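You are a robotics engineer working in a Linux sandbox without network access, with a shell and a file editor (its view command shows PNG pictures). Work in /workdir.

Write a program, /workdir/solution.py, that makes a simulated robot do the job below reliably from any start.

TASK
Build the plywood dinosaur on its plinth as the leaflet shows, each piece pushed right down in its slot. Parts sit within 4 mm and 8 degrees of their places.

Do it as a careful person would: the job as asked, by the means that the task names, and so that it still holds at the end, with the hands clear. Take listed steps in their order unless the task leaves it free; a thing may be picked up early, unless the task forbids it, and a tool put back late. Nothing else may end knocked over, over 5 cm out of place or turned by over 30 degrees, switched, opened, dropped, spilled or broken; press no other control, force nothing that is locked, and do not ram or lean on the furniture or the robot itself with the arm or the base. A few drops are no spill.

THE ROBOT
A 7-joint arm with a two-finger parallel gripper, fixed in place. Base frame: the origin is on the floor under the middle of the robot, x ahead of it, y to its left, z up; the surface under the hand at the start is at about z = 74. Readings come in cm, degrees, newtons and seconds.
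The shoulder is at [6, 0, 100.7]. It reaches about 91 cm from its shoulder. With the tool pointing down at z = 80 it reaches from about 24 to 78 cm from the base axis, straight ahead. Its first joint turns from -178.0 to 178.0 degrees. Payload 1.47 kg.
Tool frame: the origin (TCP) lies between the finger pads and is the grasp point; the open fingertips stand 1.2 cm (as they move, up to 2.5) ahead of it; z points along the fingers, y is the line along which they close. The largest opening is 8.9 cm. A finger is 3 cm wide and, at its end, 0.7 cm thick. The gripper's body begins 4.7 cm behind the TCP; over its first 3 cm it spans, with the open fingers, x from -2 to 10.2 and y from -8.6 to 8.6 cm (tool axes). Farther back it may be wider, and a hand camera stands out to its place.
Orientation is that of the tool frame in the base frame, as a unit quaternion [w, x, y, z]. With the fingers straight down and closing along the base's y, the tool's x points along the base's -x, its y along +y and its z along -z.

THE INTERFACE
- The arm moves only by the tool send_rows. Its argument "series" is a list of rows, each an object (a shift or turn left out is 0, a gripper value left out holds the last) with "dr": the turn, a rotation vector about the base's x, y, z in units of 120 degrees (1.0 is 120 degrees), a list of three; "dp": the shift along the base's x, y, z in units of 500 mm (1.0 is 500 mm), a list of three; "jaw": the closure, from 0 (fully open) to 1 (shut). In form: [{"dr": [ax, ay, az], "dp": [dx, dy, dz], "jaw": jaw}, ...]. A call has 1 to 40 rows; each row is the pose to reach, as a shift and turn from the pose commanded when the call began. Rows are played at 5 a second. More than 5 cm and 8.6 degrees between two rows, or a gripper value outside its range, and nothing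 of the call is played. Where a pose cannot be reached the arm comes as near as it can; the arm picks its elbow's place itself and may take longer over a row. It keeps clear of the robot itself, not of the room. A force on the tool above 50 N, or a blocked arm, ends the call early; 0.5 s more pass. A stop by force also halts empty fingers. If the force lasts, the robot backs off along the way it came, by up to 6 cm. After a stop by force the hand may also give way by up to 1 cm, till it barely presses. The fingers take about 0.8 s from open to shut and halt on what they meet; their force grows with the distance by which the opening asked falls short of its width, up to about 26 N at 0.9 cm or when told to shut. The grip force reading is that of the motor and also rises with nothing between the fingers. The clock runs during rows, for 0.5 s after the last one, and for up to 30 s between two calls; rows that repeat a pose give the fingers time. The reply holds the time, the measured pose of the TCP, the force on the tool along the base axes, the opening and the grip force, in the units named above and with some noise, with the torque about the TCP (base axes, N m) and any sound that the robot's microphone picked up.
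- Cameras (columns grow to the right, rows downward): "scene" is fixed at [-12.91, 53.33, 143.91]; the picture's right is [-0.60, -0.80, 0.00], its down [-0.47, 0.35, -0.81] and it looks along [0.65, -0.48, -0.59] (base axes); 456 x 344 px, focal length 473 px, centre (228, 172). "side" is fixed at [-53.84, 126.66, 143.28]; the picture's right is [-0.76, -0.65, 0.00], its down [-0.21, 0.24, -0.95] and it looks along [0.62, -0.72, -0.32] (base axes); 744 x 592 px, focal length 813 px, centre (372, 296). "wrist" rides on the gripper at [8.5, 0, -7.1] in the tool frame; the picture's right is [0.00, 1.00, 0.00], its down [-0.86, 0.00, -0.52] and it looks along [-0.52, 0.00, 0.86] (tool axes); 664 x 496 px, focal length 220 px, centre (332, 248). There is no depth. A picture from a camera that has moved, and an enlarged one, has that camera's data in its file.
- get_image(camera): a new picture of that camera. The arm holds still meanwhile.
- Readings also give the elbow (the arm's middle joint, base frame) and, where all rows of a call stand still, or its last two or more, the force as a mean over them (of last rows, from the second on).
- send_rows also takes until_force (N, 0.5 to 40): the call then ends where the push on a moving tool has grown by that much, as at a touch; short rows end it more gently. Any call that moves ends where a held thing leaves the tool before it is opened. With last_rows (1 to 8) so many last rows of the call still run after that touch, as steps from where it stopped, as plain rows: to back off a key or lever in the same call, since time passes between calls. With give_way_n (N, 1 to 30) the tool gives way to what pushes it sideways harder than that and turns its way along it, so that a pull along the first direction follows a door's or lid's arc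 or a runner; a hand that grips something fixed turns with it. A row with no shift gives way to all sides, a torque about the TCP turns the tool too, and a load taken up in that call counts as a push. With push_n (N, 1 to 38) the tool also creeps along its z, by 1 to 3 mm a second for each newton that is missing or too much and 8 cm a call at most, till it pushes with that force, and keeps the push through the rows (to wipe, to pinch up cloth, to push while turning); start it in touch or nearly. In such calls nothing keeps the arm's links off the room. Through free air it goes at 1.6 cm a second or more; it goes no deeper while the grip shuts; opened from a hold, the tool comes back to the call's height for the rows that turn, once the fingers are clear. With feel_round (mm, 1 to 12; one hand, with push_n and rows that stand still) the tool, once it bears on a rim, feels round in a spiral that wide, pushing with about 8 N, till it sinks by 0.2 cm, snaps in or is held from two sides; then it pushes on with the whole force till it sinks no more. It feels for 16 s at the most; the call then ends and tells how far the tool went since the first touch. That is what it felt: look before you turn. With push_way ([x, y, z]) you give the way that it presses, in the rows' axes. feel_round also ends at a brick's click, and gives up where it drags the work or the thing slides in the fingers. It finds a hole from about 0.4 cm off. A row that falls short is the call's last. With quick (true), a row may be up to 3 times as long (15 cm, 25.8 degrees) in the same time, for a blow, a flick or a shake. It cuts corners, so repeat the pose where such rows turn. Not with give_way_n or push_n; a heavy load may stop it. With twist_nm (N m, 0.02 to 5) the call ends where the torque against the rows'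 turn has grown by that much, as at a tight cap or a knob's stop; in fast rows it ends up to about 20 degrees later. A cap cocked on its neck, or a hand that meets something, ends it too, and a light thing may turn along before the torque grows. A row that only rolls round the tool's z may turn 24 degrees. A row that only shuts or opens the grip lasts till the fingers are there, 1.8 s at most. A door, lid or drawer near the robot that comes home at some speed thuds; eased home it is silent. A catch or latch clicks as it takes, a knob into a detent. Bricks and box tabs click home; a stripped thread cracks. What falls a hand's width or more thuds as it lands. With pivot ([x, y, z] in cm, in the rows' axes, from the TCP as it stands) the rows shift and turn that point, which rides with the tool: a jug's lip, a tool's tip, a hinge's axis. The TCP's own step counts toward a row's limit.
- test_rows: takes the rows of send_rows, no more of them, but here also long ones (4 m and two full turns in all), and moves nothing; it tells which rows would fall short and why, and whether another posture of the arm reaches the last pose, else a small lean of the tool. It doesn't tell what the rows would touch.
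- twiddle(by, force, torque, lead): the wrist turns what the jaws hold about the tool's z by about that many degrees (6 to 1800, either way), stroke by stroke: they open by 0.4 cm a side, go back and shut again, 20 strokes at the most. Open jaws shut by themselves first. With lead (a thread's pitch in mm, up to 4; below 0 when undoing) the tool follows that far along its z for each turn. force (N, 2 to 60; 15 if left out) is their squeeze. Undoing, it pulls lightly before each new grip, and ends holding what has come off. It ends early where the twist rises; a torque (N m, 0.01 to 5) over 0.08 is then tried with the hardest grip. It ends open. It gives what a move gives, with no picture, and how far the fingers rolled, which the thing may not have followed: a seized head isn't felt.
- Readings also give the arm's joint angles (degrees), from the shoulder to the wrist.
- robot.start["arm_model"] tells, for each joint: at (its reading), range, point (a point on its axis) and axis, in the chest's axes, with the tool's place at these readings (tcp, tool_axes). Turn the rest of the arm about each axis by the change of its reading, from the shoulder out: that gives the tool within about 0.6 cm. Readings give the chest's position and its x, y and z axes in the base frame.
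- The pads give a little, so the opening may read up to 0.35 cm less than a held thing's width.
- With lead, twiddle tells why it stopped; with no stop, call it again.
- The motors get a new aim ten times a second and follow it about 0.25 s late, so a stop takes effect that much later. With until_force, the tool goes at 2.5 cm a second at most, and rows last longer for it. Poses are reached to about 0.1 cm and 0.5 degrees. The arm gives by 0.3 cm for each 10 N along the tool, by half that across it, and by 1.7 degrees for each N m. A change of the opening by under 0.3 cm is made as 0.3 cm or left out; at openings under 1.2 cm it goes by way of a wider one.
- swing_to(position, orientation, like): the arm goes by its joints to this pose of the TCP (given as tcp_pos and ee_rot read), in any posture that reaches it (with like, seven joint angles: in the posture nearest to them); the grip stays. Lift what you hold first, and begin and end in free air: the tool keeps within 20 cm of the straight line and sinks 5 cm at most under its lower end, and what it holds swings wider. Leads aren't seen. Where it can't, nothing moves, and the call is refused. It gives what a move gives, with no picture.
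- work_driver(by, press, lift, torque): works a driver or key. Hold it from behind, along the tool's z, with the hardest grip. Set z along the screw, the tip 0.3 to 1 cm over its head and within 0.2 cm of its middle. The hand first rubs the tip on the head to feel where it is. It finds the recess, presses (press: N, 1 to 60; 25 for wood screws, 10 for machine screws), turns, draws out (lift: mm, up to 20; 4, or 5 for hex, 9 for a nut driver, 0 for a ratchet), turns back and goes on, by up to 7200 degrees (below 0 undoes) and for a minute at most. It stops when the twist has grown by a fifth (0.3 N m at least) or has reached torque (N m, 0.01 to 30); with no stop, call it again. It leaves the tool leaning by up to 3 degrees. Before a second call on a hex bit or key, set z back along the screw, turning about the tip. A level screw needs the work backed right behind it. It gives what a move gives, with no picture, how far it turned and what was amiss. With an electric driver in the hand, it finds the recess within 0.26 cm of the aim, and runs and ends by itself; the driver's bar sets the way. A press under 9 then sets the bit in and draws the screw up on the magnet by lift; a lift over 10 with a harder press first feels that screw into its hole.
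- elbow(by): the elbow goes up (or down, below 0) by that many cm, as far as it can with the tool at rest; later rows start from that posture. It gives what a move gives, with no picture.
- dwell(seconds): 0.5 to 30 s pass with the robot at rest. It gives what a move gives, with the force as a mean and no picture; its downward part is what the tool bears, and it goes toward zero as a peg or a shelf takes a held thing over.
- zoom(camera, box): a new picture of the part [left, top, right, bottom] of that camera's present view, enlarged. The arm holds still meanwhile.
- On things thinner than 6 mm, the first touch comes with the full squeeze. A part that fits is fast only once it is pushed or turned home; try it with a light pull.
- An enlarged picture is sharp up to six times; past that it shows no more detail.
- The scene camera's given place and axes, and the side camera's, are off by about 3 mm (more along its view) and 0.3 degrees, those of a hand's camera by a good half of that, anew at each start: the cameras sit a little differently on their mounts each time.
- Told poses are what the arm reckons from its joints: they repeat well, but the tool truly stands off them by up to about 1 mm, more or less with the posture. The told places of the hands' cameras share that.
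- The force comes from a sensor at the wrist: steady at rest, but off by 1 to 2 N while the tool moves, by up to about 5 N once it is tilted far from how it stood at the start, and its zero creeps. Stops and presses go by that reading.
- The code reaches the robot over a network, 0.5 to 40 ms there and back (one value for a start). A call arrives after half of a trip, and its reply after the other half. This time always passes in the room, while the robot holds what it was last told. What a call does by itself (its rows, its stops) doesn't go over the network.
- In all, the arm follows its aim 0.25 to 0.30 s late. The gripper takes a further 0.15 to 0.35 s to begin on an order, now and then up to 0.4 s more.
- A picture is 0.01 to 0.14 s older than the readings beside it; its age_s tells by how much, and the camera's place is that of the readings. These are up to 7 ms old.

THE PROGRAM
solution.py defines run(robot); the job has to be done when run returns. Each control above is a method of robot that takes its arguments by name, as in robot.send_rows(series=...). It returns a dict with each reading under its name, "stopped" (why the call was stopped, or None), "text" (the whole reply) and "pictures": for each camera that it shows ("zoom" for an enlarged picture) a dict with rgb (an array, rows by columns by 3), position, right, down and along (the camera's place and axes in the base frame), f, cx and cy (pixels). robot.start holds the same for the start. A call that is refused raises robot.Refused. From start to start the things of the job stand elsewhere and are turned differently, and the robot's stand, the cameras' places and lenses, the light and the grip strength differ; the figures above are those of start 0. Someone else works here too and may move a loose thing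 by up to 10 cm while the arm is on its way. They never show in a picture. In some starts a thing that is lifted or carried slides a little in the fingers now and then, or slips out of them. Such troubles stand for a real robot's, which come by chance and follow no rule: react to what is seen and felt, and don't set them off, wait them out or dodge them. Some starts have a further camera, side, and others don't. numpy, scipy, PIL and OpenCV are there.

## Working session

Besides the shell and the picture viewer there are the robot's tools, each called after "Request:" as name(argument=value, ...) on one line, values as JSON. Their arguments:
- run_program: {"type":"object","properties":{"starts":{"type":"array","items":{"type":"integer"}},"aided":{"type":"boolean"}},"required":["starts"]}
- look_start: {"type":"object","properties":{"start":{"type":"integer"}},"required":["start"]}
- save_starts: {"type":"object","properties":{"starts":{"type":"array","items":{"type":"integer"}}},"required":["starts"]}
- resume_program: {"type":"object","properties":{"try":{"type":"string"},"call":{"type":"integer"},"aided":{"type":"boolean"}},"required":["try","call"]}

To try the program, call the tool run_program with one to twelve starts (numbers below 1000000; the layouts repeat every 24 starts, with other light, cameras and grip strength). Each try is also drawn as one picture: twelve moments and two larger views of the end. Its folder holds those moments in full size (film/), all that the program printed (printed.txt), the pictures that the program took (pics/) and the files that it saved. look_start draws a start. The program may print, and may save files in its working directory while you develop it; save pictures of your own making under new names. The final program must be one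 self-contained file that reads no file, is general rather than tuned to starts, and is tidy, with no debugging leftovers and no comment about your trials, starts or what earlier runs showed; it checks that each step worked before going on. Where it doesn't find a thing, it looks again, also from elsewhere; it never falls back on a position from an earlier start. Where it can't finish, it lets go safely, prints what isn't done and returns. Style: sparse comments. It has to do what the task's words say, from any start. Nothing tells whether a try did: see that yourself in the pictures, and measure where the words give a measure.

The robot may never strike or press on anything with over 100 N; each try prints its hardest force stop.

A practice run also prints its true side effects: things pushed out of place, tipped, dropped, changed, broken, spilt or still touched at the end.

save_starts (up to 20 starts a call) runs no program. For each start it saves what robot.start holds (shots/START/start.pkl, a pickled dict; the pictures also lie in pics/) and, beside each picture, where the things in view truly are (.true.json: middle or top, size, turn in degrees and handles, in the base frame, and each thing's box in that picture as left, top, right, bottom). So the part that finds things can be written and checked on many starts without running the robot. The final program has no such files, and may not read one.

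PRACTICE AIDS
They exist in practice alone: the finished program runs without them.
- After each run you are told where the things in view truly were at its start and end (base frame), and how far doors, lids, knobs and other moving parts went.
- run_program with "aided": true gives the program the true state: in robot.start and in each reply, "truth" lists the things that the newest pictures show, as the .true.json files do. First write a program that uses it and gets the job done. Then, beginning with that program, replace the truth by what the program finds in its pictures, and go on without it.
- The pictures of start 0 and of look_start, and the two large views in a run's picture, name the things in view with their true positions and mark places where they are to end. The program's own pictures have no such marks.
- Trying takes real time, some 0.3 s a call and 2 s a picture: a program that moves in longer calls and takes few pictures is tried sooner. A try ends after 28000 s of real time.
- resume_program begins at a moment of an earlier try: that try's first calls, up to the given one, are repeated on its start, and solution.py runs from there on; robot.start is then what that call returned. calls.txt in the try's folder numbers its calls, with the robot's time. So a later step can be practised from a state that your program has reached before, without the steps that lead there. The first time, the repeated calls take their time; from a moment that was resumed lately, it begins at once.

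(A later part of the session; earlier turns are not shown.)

Request:
run_program(starts=[0,5,11,28,33,53,56,72,100], aided=true)

```text
start 0: the program crashed; ended at 42 s after 12 calls; force stops 0; side effects: none; picture: runs/020_start0/film.png
truly, at the start (base frame, cm): dinosaur plinth middle [53.1, -3.6, 75.0], turned -111.0 degrees; narrow leg piece middle [59.4, 34.3, 78.8], turned -108.0 degrees; wide leg piece middle [55.9, 23.3, 78.8], turned -108.0 degrees; backbone piece middle [30.5, -7.4, 79.4], turned -99.0 degrees; head piece middle [34.3, 21.7, 75.7], turned -84.0 degrees; small rib piece middle [46.8, 37.7, 78.3], turned -108.0 degrees; yellow back plate middle [44.9, -28.6, 77.1], turned -86.0 degrees; yellow back plate middle [50.9, -35.7, 77.1], turned -86.0 degrees; large rib piece middle [53.1, 36.0, 79.0], turned -108.0 degrees; orange back plate middle [45.4, -36.1, 77.7], turned -86.0 degrees; orange back plate middle [50.4, -28.2, 77.7], turned -86.0 degrees; large rib piece middle [49.6, 25.0, 79.0], turned -108.0 degrees; orange back plate middle [51.4, -43.2, 77.7], turned -86.0 degrees; orange back plate middle [56.4, -35.3, 77.7], turned -86.0 degrees; small rib piece middle [43.5, 27.2, 78.3], turned -108.0 degrees; yellow back plate middle [46.0, -43.6, 77.1], turned -86.0 degrees
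truly, at the end (base frame, cm): dinosaur plinth middle [53.1, -3.6, 75.0], turned -111.0 degrees; narrow leg piece middle [59.4, 34.3, 78.8], turned -108.0 degrees; wide leg piece middle [55.9, 23.3, 78.8], turned -108.0 degrees; backbone piece middle [30.5, -7.4, 79.4], turned -99.0 degrees; head piece middle [34.3, 21.7, 75.7], turned -84.0 degrees; small rib piece middle [46.8, 37.7, 78.3], turned -108.0 degrees; yellow back plate middle [44.9, -28.6, 77.1], turned -86.0 degrees; yellow back plate middle [50.9, -35.7, 77.1], turned -86.0 degrees; large rib piece middle [53.1, 36.0, 79.0], turned -108.0 degrees; orange back plate middle [45.4, -36.1, 77.7], turned -86.0 degrees; orange back plate middle [50.4, -28.2, 77.7], turned -86.0 degrees; large rib piece middle [49.6, 25.0, 79.0], turned -108.0 degrees; orange back plate middle [51.4, -43.2, 77.7], turned -86.0 degrees; orange back plate middle [56.4, -35.3, 77.7], turned -86.0 degrees; small rib piece middle [43.5, 27.2, 78.3], turned -108.0 degrees; yellow back plate middle [46.0, -43.6, 77.1], turned -86.0 degrees
Traceback (most recent call last):
  File "solution.py", line 1346, in run
    Job(robot).build()
    ~~~~~~~~~~~~~~~~^^
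  File "solution.py", line 1407, in _build
    try: self.fill(seat)
         ~~~~~~~~~^^^^^^
  File "solution.py", line 1327, in fill
    if self.take(piece, G):
       ~~~~~~~~~^^^^^^^^^^
  File "solution.py", line 1174, in take
    views, there = self.look(piece, root, self.around(piece, 3))
                   ~~~~~~~~~^^^^^^^^^^^^^^^^^^^^^^^^^^^^^^^^^^^^
  File "solution.py", line 1163, in look
    self.fit(views, root)
    ~~~~~~~~^^^^^^^^^^^^^
  File "solution.py", line 1025, in fit
    debug(dump=(self, views, root))
    ~~~~~^^^^^^^^^^^^^^^^^^^^^^^^^^
  File "solution.py", line 1373, in debug
    _du.dump(dump, 'd%03d.pk' % (_N[0] + 1), globals())
    ~~~~~~~~^^^^^^^^^^^^^^^^^^^^^^^^^^^^^^^^^^^^^^^^^^^
  File "/workdir/dumper.py", line 18, in dump
    with gzip.open(f,'wb',1) as h: P(h).dump(obj)
                                   ~~~~~~~~~^^^^^
AttributeError: Can't get local object '_build.<locals>.<lambda>'

start 5: the program crashed; ended at 31 s after 10 calls; force stops 0; side effects: none; picture: runs/020_start5/film.png
truly, at the start (base frame, cm): dinosaur plinth middle [46.8, 42.5, 75.0], turned 148.0 degrees; narrow leg piece middle [17.2, 76.4, 78.8], turned -49.0 degrees; wide leg piece middle [24.7, 67.7, 78.8], turned -49.0 degrees; backbone piece middle [31.6, 28.3, 79.4], turned -61.0 degrees; head piece middle [9.7, 53.1, 75.7], turned -96.0 degrees; small rib piece middle [7.7, 67.6, 78.3], turned -49.0 degrees; yellow back plate middle [60.0, 11.5, 77.1], turned -19.0 degrees; yellow back plate middle [68.8, 14.3, 77.1], turned -19.0 degrees; large rib piece middle [12.4, 72.0, 79.0], turned -49.0 degrees; orange back plate middle [67.1, 9.1, 77.7], turned -19.0 degrees; orange back plate middle [61.7, 16.7, 77.7], turned -19.0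 degrees; large rib piece middle [20.0, 63.3, 79.0], turned -49.0 degrees; orange back plate middle [75.9, 11.9, 77.7], turned -19.0 degrees; orange back plate middle [70.6, 19.5, 77.7], turned -19.0 degrees; small rib piece middle [14.9, 59.2, 78.3], turned -49.0 degrees; yellow back plate middle [74.2, 6.7, 77.1], turned -19.0 degrees
truly, at the end (base frame, cm): dinosaur plinth middle [46.8, 42.5, 75.0], turned 148.0 degrees; narrow leg piece middle [17.2, 76.4, 78.8], turned -49.0 degrees; wide leg piece middle [24.7, 67.7, 78.8], turned -49.0 degrees; backbone piece middle [31.6, 28.3, 79.4], turned -61.0 degrees; head piece middle [9.7, 53.1, 75.7], turned -96.0 degrees; small rib piece middle [7.7, 67.6, 78.3], turned -49.0 degrees; yellow back plate middle [60.0, 11.5, 77.1], turned -19.0 degrees; yellow back plate middle [68.8, 14.3, 77.1], turned -19.0 degrees; large rib piece middle [12.4, 72.0, 79.0], turned -49.0 degrees; orange back plate middle [67.1, 9.1, 77.7], turned -19.0 degrees; orange back plate middle [61.7, 16.7, 77.7], turned -19.0 degrees; large rib piece middle [20.0, 63.3, 79.0], turned -49.0 degrees; orange back plate middle [75.9, 11.9, 77.7], turned -19.0 degrees; orange back plate middle [70.6, 19.5, 77.7], turned -19.0 degrees; small rib piece middle [14.9, 59.2, 78.3], turned -49.0 degrees; yellow back plate middle [74.2, 6.7, 77.1], turned -19.0 degrees
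Traceback (most recent call last):
  File "solution.py", line 1346, in run
    Job(robot).build()
    ~~~~~~~~~~~~~~~~^^
  File "solution.py", line 1407, in _build
    try: self.fill(seat)
         ~~~~~~~~~^^^^^^
  File "solution.py", line 1327, in fill
    if self.take(piece, G):
       ~~~~~~~~~^^^^^^^^^^
  File "solution.py", line 1174, in take
    views, there = self.look(piece, root, self.around(piece, 3))
                   ~~~~~~~~~^^^^^^^^^^^^^^^^^^^^^^^^^^^^^^^^^^^^
  File "solution.py", line 1163, in look
    self.fit(views, root)
    ~~~~~~~~^^^^^^^^^^^^^
  File "solution.py", line 1025, in fit
    debug(dump=(self, views, root))
    ~~~~~^^^^^^^^^^^^^^^^^^^^^^^^^^
  File "solution.py", line 1373, in debug
    _du.dump(dump, 'd%03d.pk' % (_N[0] + 1), globals())
    ~~~~~~~~^^^^^^^^^^^^^^^^^^^^^^^^^^^^^^^^^^^^^^^^^^^
  File "/workdir/dumper.py", line 18, in dump
    with gzip.open(f,'wb',1) as h: P(h).dump(obj)
                                   ~~~~~~~~~^^^^^
AttributeError: Can't get local object '_build.<locals>.<lambda>'

start 11: the program crashed; ended at 32 s after 10 calls; force stops 0; side effects: none; picture: runs/020_start11/film.png
truly, at the start (base frame, cm): dinosaur plinth middle [46.1, 42.3, 75.0], turned -19.0 degrees; narrow leg piece middle [23.1, 74.5, 78.8], turned -37.0 degrees; wide leg piece middle [32.3, 67.6, 78.8], turned -37.0 degrees; backbone piece middle [32.3, 27.8, 79.4], turned -37.0 degrees; head piece middle [12.8, 46.5, 75.7], turned 174.0 degrees; small rib piece middle [15.7, 63.8, 78.3], turned -37.0 degrees; yellow back plate middle [54.5, 12.9, 77.1], turned -49.0 degrees; yellow back plate middle [63.6, 10.9, 77.1], turned -49.0 degrees; large rib piece middle [19.3, 69.2, 79.0], turned -37.0 degrees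; orange back plate middle [59.4, 7.3, 77.7], turned -49.0 degrees; orange back plate middle [58.7, 16.5, 77.7], turned -49.0 degrees; large rib piece middle [28.6, 62.2, 79.0], turned -37.0 degrees; orange back plate middle [68.5, 5.2, 77.7], turned -49.0 degrees; orange back plate middle [67.8, 14.5, 77.7], turned -49.0 degrees; small rib piece middle [24.4, 57.2, 78.3], turned -37.0 degrees; yellow back plate middle [64.4, 1.6, 77.1], turned -49.0 degrees
truly, at the end (base frame, cm): dinosaur plinth middle [46.1, 42.3, 75.0], turned -19.0 degrees; narrow leg piece middle [23.1, 74.5, 78.8], turned -37.0 degrees; wide leg piece middle [32.3, 67.6, 78.8], turned -37.0 degrees; backbone piece middle [32.3, 27.8, 79.4], turned -37.0 degrees; head piece middle [12.8, 46.5, 75.7], turned 174.0 degrees; small rib piece middle [15.7, 63.8, 78.3], turned -37.0 degrees; yellow back plate middle [54.5, 12.9, 77.1], turned -49.0 degrees; yellow back plate middle [63.6, 10.9, 77.1], turned -49.0 degrees; large rib piece middle [19.3, 69.2, 79.0], turned -37.0 degrees; orange back plate middle [59.4, 7.3, 77.7], turned -49.0 degrees; orange back plate middle [58.7, 16.5, 77.7], turned -49.0 degrees; large rib piece middle [28.6, 62.2, 79.0], turned -37.0 degrees; orange back plate middle [68.5, 5.2, 77.7], turned -49.0 degrees; orange back plate middle [67.8, 14.5, 77.7], turned -49.0 degrees; small rib piece middle [24.4, 57.2, 78.3], turned -37.0 degrees; yellow back plate middle [64.4, 1.6, 77.1], turned -49.0 degrees
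Traceback (most recent call last):
  File "solution.py", line 1346, in run
    Job(robot).build()
    ~~~~~~~~~~~~~~~~^^
  File "solution.py", line 1407, in _build
    try: self.fill(seat)
         ~~~~~~~~~^^^^^^
  File "solution.py", line 1323, in fill
    self.make_room()
    ~~~~~~~~~~~~~~^^
  File "solution.py", line 1224, in make_room
    all(self.slide(root, shift) for root in roots)
    ~~~^^^^^^^^^^^^^^^^^^^^^^^^^^^^^^^^^^^^^^^^^^^
  File "solution.py", line 1224, in <genexpr>
    all(self.slide(root, shift) for root in roots)
        ~~~~~~~~~~^^^^^^^^^^^^^
  File "solution.py", line 1203, in slide
    if G is None or not self.take(piece, G):
                        ~~~~~~~~~^^^^^^^^^^
  File "solution.py", line 1174, in take
    views, there = self.look(piece, root, self.around(piece, 3))
                   ~~~~~~~~~^^^^^^^^^^^^^^^^^^^^^^^^^^^^^^^^^^^^
  File "solution.py", line 1163, in look
    self.fit(views, root)
    ~~~~~~~~^^^^^^^^^^^^^
  File "solution.py", line 1025, in fit
    debug(dump=(self, views, root))
    ~~~~~^^^^^^^^^^^^^^^^^^^^^^^^^^
  File "solution.py", line 1373, in debug
    _du.dump(dump, 'd%03d.pk' % (_N[0] + 1), globals())
    ~~~~~~~~^^^^^^^^^^^^^^^^^^^^^^^^^^^^^^^^^^^^^^^^^^^
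  File "/workdir/dumper.py", line 18, in dump
    with gzip.open(f,'wb',1) as h: P(h).dump(obj)
                                   ~~~~~~~~~^^^^^
AttributeError: Can't get local object '_build.<locals>.<lambda>'

start 28: the program crashed; ended at 65 s after 28 calls; force stops 0; side effects: none; picture: runs/020_start28/film.png
truly, at the start (base frame, cm): dinosaur plinth middle [34.1, 50.2, 75.0], turned 114.0 degrees; narrow leg piece middle [12.2, 79.0, 78.8], turned -43.0 degrees; wide leg piece middle [20.6, 71.1, 78.8], turned -43.0 degrees; backbone piece middle [22.5, 28.9, 79.4], turned -39.0 degrees; head piece middle [4.5, 49.4, 75.7], turned -51.0 degrees; small rib piece middle [3.6, 69.2, 78.3], turned -43.0 degrees; yellow back plate middle [45.8, 26.8, 77.1], turned -51.0 degrees; yellow back plate middle [54.8, 24.4, 77.1], turned -51.0 degrees; large rib piece middle [7.9, 74.1, 79.0], turned -43.0 degrees; orange back plate middle [50.5, 21.0, 77.7], turned -51.0 degrees; orange back plate middle [50.1, 30.3, 77.7], turned -51.0 degrees; large rib piece middle [16.3, 66.2, 79.0], turned -43.0 degrees; orange back plate middle [59.5, 18.5, 77.7], turned -51.0 degrees; orange back plate middle [59.1, 27.8, 77.7], turned -51.0 degrees; small rib piece middle [11.7, 61.6, 78.3], turned -43.0 degrees; yellow back plate middle [55.2, 15.1, 77.1], turned -51.0 degrees
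truly, at the end (base frame, cm): dinosaur plinth middle [34.1, 50.2, 75.0], turned 114.0 degrees; narrow leg piece middle [12.2, 79.0, 78.8], turned -43.0 degrees; wide leg piece middle [32.1, 54.7, 78.8], turned -156.0 degrees; backbone piece middle [22.5, 28.9, 79.4], turned -39.0 degrees; head piece middle [4.5, 49.4, 75.7], turned -51.0 degrees; small rib piece middle [3.6, 69.2, 78.3], turned -43.0 degrees; yellow back plate middle [45.8, 26.8, 77.1], turned -51.0 degrees; yellow back plate middle [54.8, 24.4, 77.1], turned -51.0 degrees; large rib piece middle [7.9, 74.1, 79.0], turned -43.0 degrees; orange back plate middle [50.5, 21.0, 77.7], turned -51.0 degrees; orange back plate middle [50.1, 30.3, 77.7], turned -51.0 degrees; large rib piece middle [16.3, 66.2, 79.0], turned -43.0 degrees; orange back plate middle [59.5, 18.5, 77.7], turned -51.0 degrees; orange back plate middle [59.1, 27.8, 77.7], turned -51.0 degrees; small rib piece middle [11.7, 61.6, 78.3], turned -43.0 degrees; yellow back plate middle [55.2, 15.1, 77.1], turned -51.0 degrees
Traceback (most recent call last):
  File "solution.py", line 1346, in run
    Job(robot).build()
    ~~~~~~~~~~~~~~~~^^
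  File "solution.py", line 1407, in _build
    try: self.fill(seat)
         ~~~~~~~~~^^^^^^
  File "solution.py", line 1327, in fill
    if self.take(piece, G):
       ~~~~~~~~~^^^^^^^^^^
  File "solution.py", line 1174, in take
    views, there = self.look(piece, root, self.around(piece, 3))
                   ~~~~~~~~~^^^^^^^^^^^^^^^^^^^^^^^^^^^^^^^^^^^^
  File "solution.py", line 1163, in look
    self.fit(views, root)
    ~~~~~~~~^^^^^^^^^^^^^
  File "solution.py", line 1025, in fit
    debug(dump=(self, views, root))
    ~~~~~^^^^^^^^^^^^^^^^^^^^^^^^^^
  File "solution.py", line 1373, in debug
    _du.dump(dump, 'd%03d.pk' % (_N[0] + 1), globals())
    ~~~~~~~~^^^^^^^^^^^^^^^^^^^^^^^^^^^^^^^^^^^^^^^^^^^
  File "/workdir/dumper.py", line 18, in dump
    with gzip.open(f,'wb',1) as h: P(h).dump(obj)
                                   ~~~~~~~~~^^^^^
AttributeError: Can't get local object '_build.<locals>.<lambda>'

start 33: the program crashed; ended at 73 s after 31 calls; force stops 0; side effects: none; picture: runs/020_start33/film.png
truly, at the start (base frame, cm): dinosaur plinth middle [53.8, 1.9, 75.0], turned -92.0 degrees; narrow leg piece middle [57.2, 38.0, 78.8], turned -83.0 degrees; wide leg piece middle [58.5, 26.5, 78.8], turned -83.0 degrees; backbone piece middle [34.3, 3.9, 79.4], turned -82.0 degrees; head piece middle [31.0, 29.6, 75.7], turned -153.0 degrees; small rib piece middle [44.4, 36.0, 78.3], turned -83.0 degrees; yellow back plate middle [41.7, -23.7, 77.1], turned -88.0 degrees; yellow back plate middle [47.5, -30.9, 77.1], turned -88.0 degrees; large rib piece middle [50.8, 37.0, 79.0], turned -83.0 degrees; orange back plate middle [42.0, -31.2, 77.7], turned -88.0 degrees; orange back plate middle [47.2, -23.5, 77.7], turned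 -88.0 degrees; large rib piece middle [52.1, 25.5, 79.0], turned -83.0 degrees; orange back plate middle [47.9, -38.4, 77.7], turned -88.0 degrees; orange back plate middle [53.0, -30.7, 77.7], turned -88.0 degrees; small rib piece middle [45.6, 25.1, 78.3], turned -83.0 degrees; yellow back plate middle [42.4, -38.7, 77.1], turned -88.0 degrees
truly, at the end (base frame, cm): dinosaur plinth middle [53.8, 1.9, 75.0], turned -92.0 degrees; narrow leg piece middle [57.2, 38.0, 78.8], turned -84.0 degrees; wide leg piece middle [53.6, -3.1, 78.8], turned 177.0 degrees; backbone piece middle [34.3, 3.9, 79.4], turned -82.0 degrees; head piece middle [31.0, 29.6, 75.7], turned -153.0 degrees; small rib piece middle [44.4, 36.0, 78.3], turned -84.0 degrees; yellow back plate middle [41.7, -23.7, 77.1], turned -88.0 degrees; large rib piece middle [50.8, 37.0, 79.0], turned -84.0 degrees; orange back plate middle [42.0, -31.2, 77.7], turned -88.0 degrees; orange back plate middle [47.2, -23.5, 77.7], turned -88.0 degrees; large rib piece middle [52.1, 25.5, 79.0], turned -84.0 degrees; orange back plate middle [47.9, -38.4, 77.7], turned -88.0 degrees; orange back plate middle [53.0, -30.7, 77.7], turned -88.0 degrees; small rib piece middle [45.6, 25.1, 78.3], turned -84.0 degrees; yellow back plate middle [52.7, -23.2, 77.1], turned -88.0 degrees; red spike piece middle [53.3, -38.2, 78.1], turned -88.0 degrees
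Traceback (most recent call last):
  File "solution.py", line 1346, in run
    Job(robot).build()
    ~~~~~~~~~~~~~~~~^^
  File "solution.py", line 1407, in _build
    try: self.fill(seat)
         ~~~~~~~~~^^^^^^
  File "solution.py", line 1327, in fill
    if self.take(piece, G):
       ~~~~~~~~~^^^^^^^^^^
  File "solution.py", line 1174, in take
    views, there = self.look(piece, root, self.around(piece, 3))
                   ~~~~~~~~~^^^^^^^^^^^^^^^^^^^^^^^^^^^^^^^^^^^^
  File "solution.py", line 1163, in look
    self.fit(views, root)
    ~~~~~~~~^^^^^^^^^^^^^
  File "solution.py", line 1025, in fit
    debug(dump=(self, views, root))
    ~~~~~^^^^^^^^^^^^^^^^^^^^^^^^^^
  File "solution.py", line 1373, in debug
    _du.dump(dump, 'd%03d.pk' % (_N[0] + 1), globals())
    ~~~~~~~~^^^^^^^^^^^^^^^^^^^^^^^^^^^^^^^^^^^^^^^^^^^
  File "/workdir/dumper.py", line 18, in dump
    with gzip.open(f,'wb',1) as h: P(h).dump(obj)
                                   ~~~~~~~~~^^^^^
AttributeError: Can't get local object '_build.<locals>.<lambda>'

start 53: the program crashed; ended at 123 s after 64 calls; force stops 0; side effects: none; picture: runs/020_start53/film.png
truly, at the start (base frame, cm): dinosaur plinth middle [46.8, 42.5, 75.0], turned 148.0 degrees; narrow leg piece middle [17.2, 76.4, 78.8], turned -49.0 degrees; wide leg piece middle [24.7, 67.7, 78.8], turned -49.0 degrees; backbone piece middle [31.6, 28.3, 79.4], turned -61.0 degrees; head piece middle [9.7, 53.1, 75.7], turned -96.0 degrees; small rib piece middle [7.7, 67.6, 78.3], turned -49.0 degrees; yellow back plate middle [60.0, 11.5, 77.1], turned -19.0 degrees; yellow back plate middle [68.8, 14.3, 77.1], turned -19.0 degrees; large rib piece middle [12.4, 72.0, 79.0], turned -49.0 degrees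; orange back plate middle [67.1, 9.1, 77.7], turned -19.0 degrees; orange back plate middle [61.7, 16.7, 77.7], turned -19.0 degrees; large rib piece middle [20.0, 63.3, 79.0], turned -49.0 degrees; orange back plate middle [75.9, 11.9, 77.7], turned -19.0 degrees; orange back plate middle [70.6, 19.5, 77.7], turned -19.0 degrees; small rib piece middle [14.9, 59.2, 78.3], turned -49.0 degrees; yellow back plate middle [74.2, 6.7, 77.1], turned -19.0 degrees
truly, at the end (base frame, cm): dinosaur plinth middle [46.8, 42.5, 75.0], turned 148.0 degrees; narrow leg piece middle [55.2, 37.1, 78.8], turned -122.0 degrees; wide leg piece middle [42.5, 45.2, 78.8], turned -122.0 degrees; backbone piece middle [31.6, 28.3, 79.4], turned -61.0 degrees; head piece middle [9.7, 53.1, 75.7], turned -96.0 degrees; small rib piece middle [7.7, 67.6, 78.3], turned -49.0 degrees; yellow back plate middle [60.0, 11.5, 77.1], turned -19.0 degrees; yellow back plate middle [68.8, 14.3, 77.1], turned -19.0 degrees; large rib piece middle [12.4, 72.0, 79.0], turned -49.0 degrees; orange back plate middle [67.1, 9.1, 77.7], turned -19.0 degrees; orange back plate middle [61.7, 16.7, 77.7], turned -19.0 degrees; large rib piece middle [20.0, 63.3, 79.0], turned -49.0 degrees; orange back plate middle [75.9, 12.0, 77.7], turned -19.0 degrees; orange back plate middle [70.6, 19.6, 77.7], turned -19.0 degrees; small rib piece middle [14.9, 59.2, 78.3], turned -49.0 degrees; yellow back plate middle [74.2, 6.7, 77.1], turned -19.0 degrees
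Traceback (most recent call last):
  File "solution.py", line 1346, in run
    Job(robot).build()
    ~~~~~~~~~~~~~~~~^^
  File "solution.py", line 1407, in _build
    try: self.fill(seat)
         ~~~~~~~~~^^^^^^
  File "solution.py", line 1327, in fill
    if self.take(piece, G):
       ~~~~~~~~~^^^^^^^^^^
  File "solution.py", line 1174, in take
    views, there = self.look(piece, root, self.around(piece, 3))
                   ~~~~~~~~~^^^^^^^^^^^^^^^^^^^^^^^^^^^^^^^^^^^^
  File "solution.py", line 1163, in look
    self.fit(views, root)
    ~~~~~~~~^^^^^^^^^^^^^
  File "solution.py", line 1025, in fit
    debug(dump=(self, views, root))
    ~~~~~^^^^^^^^^^^^^^^^^^^^^^^^^^
  File "solution.py", line 1373, in debug
    _du.dump(dump, 'd%03d.pk' % (_N[0] + 1), globals())
    ~~~~~~~~^^^^^^^^^^^^^^^^^^^^^^^^^^^^^^^^^^^^^^^^^^^
  File "/workdir/dumper.py", line 18, in dump
    with gzip.open(f,'wb',1) as h: P(h).dump(obj)
                                   ~~~~~~~~~^^^^^
AttributeError: Can't get local object '_build.<locals>.<lambda>'

start 56: the program crashed; ended at 223 s after 116 calls; force stops 0; side effects: none; picture: runs/020_start56/film.png
truly, at the start (base frame, cm): dinosaur plinth middle [35.5, 43.5, 75.0], turned -48.0 degrees; narrow leg piece middle [12.9, 79.0, 78.8], turned -39.0 degrees; wide leg piece middle [21.9, 71.8, 78.8], turned -39.0 degrees; backbone piece middle [26.0, 27.9, 79.4], turned -40.0 degrees; head piece middle [6.7, 49.8, 75.7], turned -153.0 degrees; small rib piece middle [5.2, 68.5, 78.3], turned -39.0 degrees; yellow back plate middle [48.0, 15.6, 77.1], turned -24.0 degrees; yellow back plate middle [57.1, 17.5, 77.1], turned -24.0 degrees; large rib piece middle [9.0, 73.8, 79.0], turned -39.0 degrees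; orange back plate middle [54.8, 12.5, 77.7], turned -24.0 degrees; orange back plate middle [50.2, 20.6, 77.7], turned -24.0 degrees; large rib piece middle [18.0, 66.6, 79.0], turned -39.0 degrees; orange back plate middle [63.9, 14.5, 77.7], turned -24.0 degrees; orange back plate middle [59.3, 22.6, 77.7], turned -24.0 degrees; small rib piece middle [13.8, 61.7, 78.3], turned -39.0 degrees; yellow back plate middle [61.7, 9.5, 77.1], turned -24.0 degrees
truly, at the end (base frame, cm): dinosaur plinth middle [35.5, 43.5, 75.0], turned -48.0 degrees; narrow leg piece middle [28.8, 51.0, 78.8], turned -138.0 degrees; wide leg piece middle [38.9, 39.8, 78.8], turned -138.0 degrees; backbone piece middle [26.0, 27.9, 79.4], turned -40.0 degrees; head piece middle [6.7, 49.8, 75.7], turned -153.0 degrees; small rib piece middle [2.2, 66.0, 78.3], turned -38.0 degrees; yellow back plate middle [48.0, 15.6, 77.1], turned -24.0 degrees; yellow back plate middle [57.1, 17.6, 77.1], turned -24.0 degrees; large rib piece middle [6.2, 71.1, 79.0], turned -38.0 degrees; orange back plate middle [54.8, 12.6, 77.7], turned -24.0 degrees; orange back plate middle [50.3, 20.7, 77.7], turned -24.0 degrees; large rib piece middle [15.3, 64.1, 79.0], turned -38.0 degrees; orange back plate middle [63.9, 14.5, 77.7], turned -24.0 degrees; orange back plate middle [59.3, 22.6, 77.7], turned -24.0 degrees; small rib piece middle [11.1, 59.1, 78.3], turned -38.0 degrees; yellow back plate middle [61.7, 9.5, 77.1], turned -24.0 degrees
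Traceback (most recent call last):
  File "solution.py", line 1346, in run
    Job(robot).build()
    ~~~~~~~~~~~~~~~~^^
  File "solution.py", line 1407, in _build
    try: self.fill(seat)
         ~~~~~~~~~^^^^^^
  File "solution.py", line 1327, in fill
    if self.take(piece, G):
       ~~~~~~~~~^^^^^^^^^^
  File "solution.py", line 1174, in take
    views, there = self.look(piece, root, self.around(piece, 3))
                   ~~~~~~~~~^^^^^^^^^^^^^^^^^^^^^^^^^^^^^^^^^^^^
  File "solution.py", line 1163, in look
    self.fit(views, root)
    ~~~~~~~~^^^^^^^^^^^^^
  File "solution.py", line 1025, in fit
    debug(dump=(self, views, root))
    ~~~~~^^^^^^^^^^^^^^^^^^^^^^^^^^
  File "solution.py", line 1373, in debug
    _du.dump(dump, 'd%03d.pk' % (_N[0] + 1), globals())
    ~~~~~~~~^^^^^^^^^^^^^^^^^^^^^^^^^^^^^^^^^^^^^^^^^^^
  File "/workdir/dumper.py", line 18, in dump
    with gzip.open(f,'wb',1) as h: P(h).dump(obj)
                                   ~~~~~~~~~^^^^^
AttributeError: Can't get local object '_build.<locals>.<lambda>'

start 72: the program crashed; ended at 200 s after 103 calls; force stops 0; side effects: none; picture: runs/020_start72/film.png
truly, at the start (base frame, cm): dinosaur plinth middle [53.1, -3.6, 75.0], turned -111.0 degrees; narrow leg piece middle [59.4, 34.3, 78.8], turned -108.0 degrees; wide leg piece middle [55.9, 23.3, 78.8], turned -108.0 degrees; backbone piece middle [30.5, -7.4, 79.4], turned -99.0 degrees; head piece middle [34.3, 21.7, 75.7], turned -84.0 degrees; small rib piece middle [46.8, 37.7, 78.3], turned -108.0 degrees; yellow back plate middle [44.9, -28.6, 77.1], turned -86.0 degrees; yellow back plate middle [50.9, -35.7, 77.1], turned -86.0 degrees; large rib piece middle [53.1, 36.0, 79.0], turned -108.0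 degrees; orange back plate middle [45.4, -36.1, 77.7], turned -86.0 degrees; orange back plate middle [50.4, -28.2, 77.7], turned -86.0 degrees; large rib piece middle [49.6, 25.0, 79.0], turned -108.0 degrees; orange back plate middle [51.4, -43.2, 77.7], turned -86.0 degrees; orange back plate middle [56.4, -35.3, 77.7], turned -86.0 degrees; small rib piece middle [43.5, 27.2, 78.3], turned -108.0 degrees; yellow back plate middle [46.0, -43.6, 77.1], turned -86.0 degrees
truly, at the end (base frame, cm): dinosaur plinth middle [53.1, -3.6, 75.0], turned -111.0 degrees; narrow leg piece middle [56.7, 5.7, 78.8], turned 159.0 degrees; wide leg piece middle [51.2, -8.2, 78.8], turned 159.0 degrees; backbone piece middle [52.4, -5.3, 84.3], turned -111.0 degrees; head piece middle [60.0, 14.1, 84.8], turned -112.0 degrees; small rib piece middle [46.9, 37.7, 78.3], turned -107.0 degrees; yellow back plate middle [45.0, -28.6, 77.1], turned -86.0 degrees; yellow back plate middle [51.0, -35.7, 77.1], turned -86.0 degrees; large rib piece middle [53.1, 36.0, 79.0], turned -107.0 degrees; orange back plate middle [45.5, -36.0, 77.7], turned -86.0 degrees; orange back plate middle [50.5, -28.2, 77.7], turned -86.0 degrees; large rib piece middle [49.7, 25.0, 79.0], turned -107.0 degrees; orange back plate middle [51.5, -43.1, 77.7], turned -86.0 degrees; orange back plate middle [56.5, -35.3, 77.7], turned -86.0 degrees; small rib piece middle [43.6, 27.2, 78.3], turned -107.0 degrees; yellow back plate middle [46.0, -43.5, 77.1], turned -86.0 degrees
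Traceback (most recent call last):
  File "solution.py", line 1346, in run
    Job(robot).build()
    ~~~~~~~~~~~~~~~~^^
  File "solution.py", line 1407, in _build
    try: self.fill(seat)
         ~~~~~~~~~^^^^^^
  File "solution.py", line 1327, in fill
    if self.take(piece, G):
       ~~~~~~~~~^^^^^^^^^^
  File "solution.py", line 1174, in take
    views, there = self.look(piece, root, self.around(piece, 3))
                   ~~~~~~~~~^^^^^^^^^^^^^^^^^^^^^^^^^^^^^^^^^^^^
  File "solution.py", line 1163, in look
    self.fit(views, root)
    ~~~~~~~~^^^^^^^^^^^^^
  File "solution.py", line 1025, in fit
    debug(dump=(self, views, root))
    ~~~~~^^^^^^^^^^^^^^^^^^^^^^^^^^
  File "solution.py", line 1373, in debug
    _du.dump(dump, 'd%03d.pk' % (_N[0] + 1), globals())
    ~~~~~~~~^^^^^^^^^^^^^^^^^^^^^^^^^^^^^^^^^^^^^^^^^^^
  File "/workdir/dumper.py", line 18, in dump
    with gzip.open(f,'wb',1) as h: P(h).dump(obj)
                                   ~~~~~~~~~^^^^^
AttributeError: Can't get local object '_build.<locals>.<lambda>'

start 100: the program crashed; ended at 394 s after 189 calls; force stops 0; side effects: none; picture: runs/020_start100/film.png
truly, at the start (base frame, cm): dinosaur plinth middle [34.1, 50.2, 75.0], turned 114.0 degrees; narrow leg piece middle [12.2, 79.0, 78.8], turned -43.0 degrees; wide leg piece middle [20.6, 71.1, 78.8], turned -43.0 degrees; backbone piece middle [22.5, 28.9, 79.4], turned -39.0 degrees; head piece middle [4.5, 49.4, 75.7], turned -51.0 degrees; small rib piece middle [3.6, 69.2, 78.3], turned -43.0 degrees; yellow back plate middle [45.8, 26.8, 77.1], turned -51.0 degrees; yellow back plate middle [54.8, 24.4, 77.1], turned -51.0 degrees; large rib piece middle [7.9, 74.1, 79.0], turned -43.0 degrees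; orange back plate middle [50.5, 21.0, 77.7], turned -51.0 degrees; orange back plate middle [50.1, 30.3, 77.7], turned -51.0 degrees; large rib piece middle [16.3, 66.2, 79.0], turned -43.0 degrees; orange back plate middle [59.5, 18.5, 77.7], turned -51.0 degrees; orange back plate middle [59.1, 27.8, 77.7], turned -51.0 degrees; small rib piece middle [11.7, 61.6, 78.3], turned -43.0 degrees; yellow back plate middle [55.2, 15.1, 77.1], turned -51.0 degrees
truly, at the end (base frame, cm): dinosaur plinth middle [33.9, 50.1, 75.0], turned 114.0 degrees; narrow leg piece middle [37.9, 40.9, 78.8], turned -156.0 degrees; wide leg piece middle [31.9, 54.7, 78.8], turned -156.0 degrees; backbone piece middle [33.1, 51.9, 84.3], turned 114.0 degrees; head piece middle [41.6, 32.7, 84.8], turned 114.0 degrees; small rib piece middle [36.9, 43.3, 84.8], turned -156.0 degrees; yellow back plate middle [45.8, 26.8, 77.1], turned -51.0 degrees; yellow back plate middle [54.8, 24.4, 77.1], turned -51.0 degrees; large rib piece middle [32.9, 52.4, 86.2], turned -156.0 degrees; orange back plate middle [50.5, 21.0, 77.7], turned -51.0 degrees; orange back plate middle [50.1, 30.3, 77.7], turned -51.0 degrees; large rib piece middle [34.9, 47.8, 85.8], turned -156.0 degrees; orange back plate middle [59.5, 18.5, 77.7], turned -51.0 degrees; orange back plate middle [59.1, 27.8, 77.7], turned -51.0 degrees; small rib piece middle [30.9, 57.0, 85.9], turned -156.0 degrees; yellow back plate middle [55.2, 15.1, 77.1], turned -51.0 degrees
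Traceback (most recent call last):
  File "solution.py", line 1346, in run
    Job(robot).build()
    ~~~~~~~~~~~~~~~~^^
  File "solution.py", line 1407, in _build
    try: self.fill(seat)
         ~~~~~~~~~^^^^^^
  File "solution.py", line 1327, in fill
    if self.take(piece, G):
       ~~~~~~~~~^^^^^^^^^^
  File "solution.py", line 1174, in take
    views, there = self.look(piece, root, self.around(piece, 3))
                   ~~~~~~~~~^^^^^^^^^^^^^^^^^^^^^^^^^^^^^^^^^^^^
  File "solution.py", line 1163, in look
    self.fit(views, root)
    ~~~~~~~~^^^^^^^^^^^^^
  File "solution.py", line 1025, in fit
    debug(dump=(self, views, root))
    ~~~~~^^^^^^^^^^^^^^^^^^^^^^^^^^
  File "solution.py", line 1373, in debug
    _du.dump(dump, 'd%03d.pk' % (_N[0] + 1), globals())
    ~~~~~~~~^^^^^^^^^^^^^^^^^^^^^^^^^^^^^^^^^^^^^^^^^^^
  File "/workdir/dumper.py", line 18, in dump
    with gzip.open(f,'wb',1) as h: P(h).dump(obj)
                                   ~~~~~~~~~^^^^^
AttributeError: Can't get local object '_build.<locals>.<lambda>'
```

```bash
cd /workdir; ls; wc -l src/*; cat build.sh
```

```text
__pycache__
build.sh
debugger.py
dev.py
devlib.py
devmain.py
dropper.py
dumper.py
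fitshape.py
lg.sh
main.py
main_data.py
mont.py
ov.py
pics
rect.py
rect2.py
runs
shapes0.py
shots
sm.py
solution.py
src
src_old_011
start0
t1.py
t2.py
t3.py
t4.py
t5.py
t6.py
t7.py
t8.py
t9.py
tr.py
v
   63 src/a_head.py
  120 src/b_shape.py
  101 src/c_kit.py
  183 src/d_vision.py
   92 src/e_find.py
  173 src/f_arm.py
   47 src/g_eyes.py
   75 src/h_grasp.py
   46 src/i_job.py
  149 src/j_scene.py
  103 src/k_plan.py
  197 src/l_job.py
 1349 total
#!/bin/sh
# ./build.sh dev|final
cd /workdir
if [ "$1" = final ]; then cat src/*.py | grep -v '^ *debug(' > solution.py; else cat src/*.py debugger.py $2 > solution.py; fi
python3 -m py_compile solution.py
```

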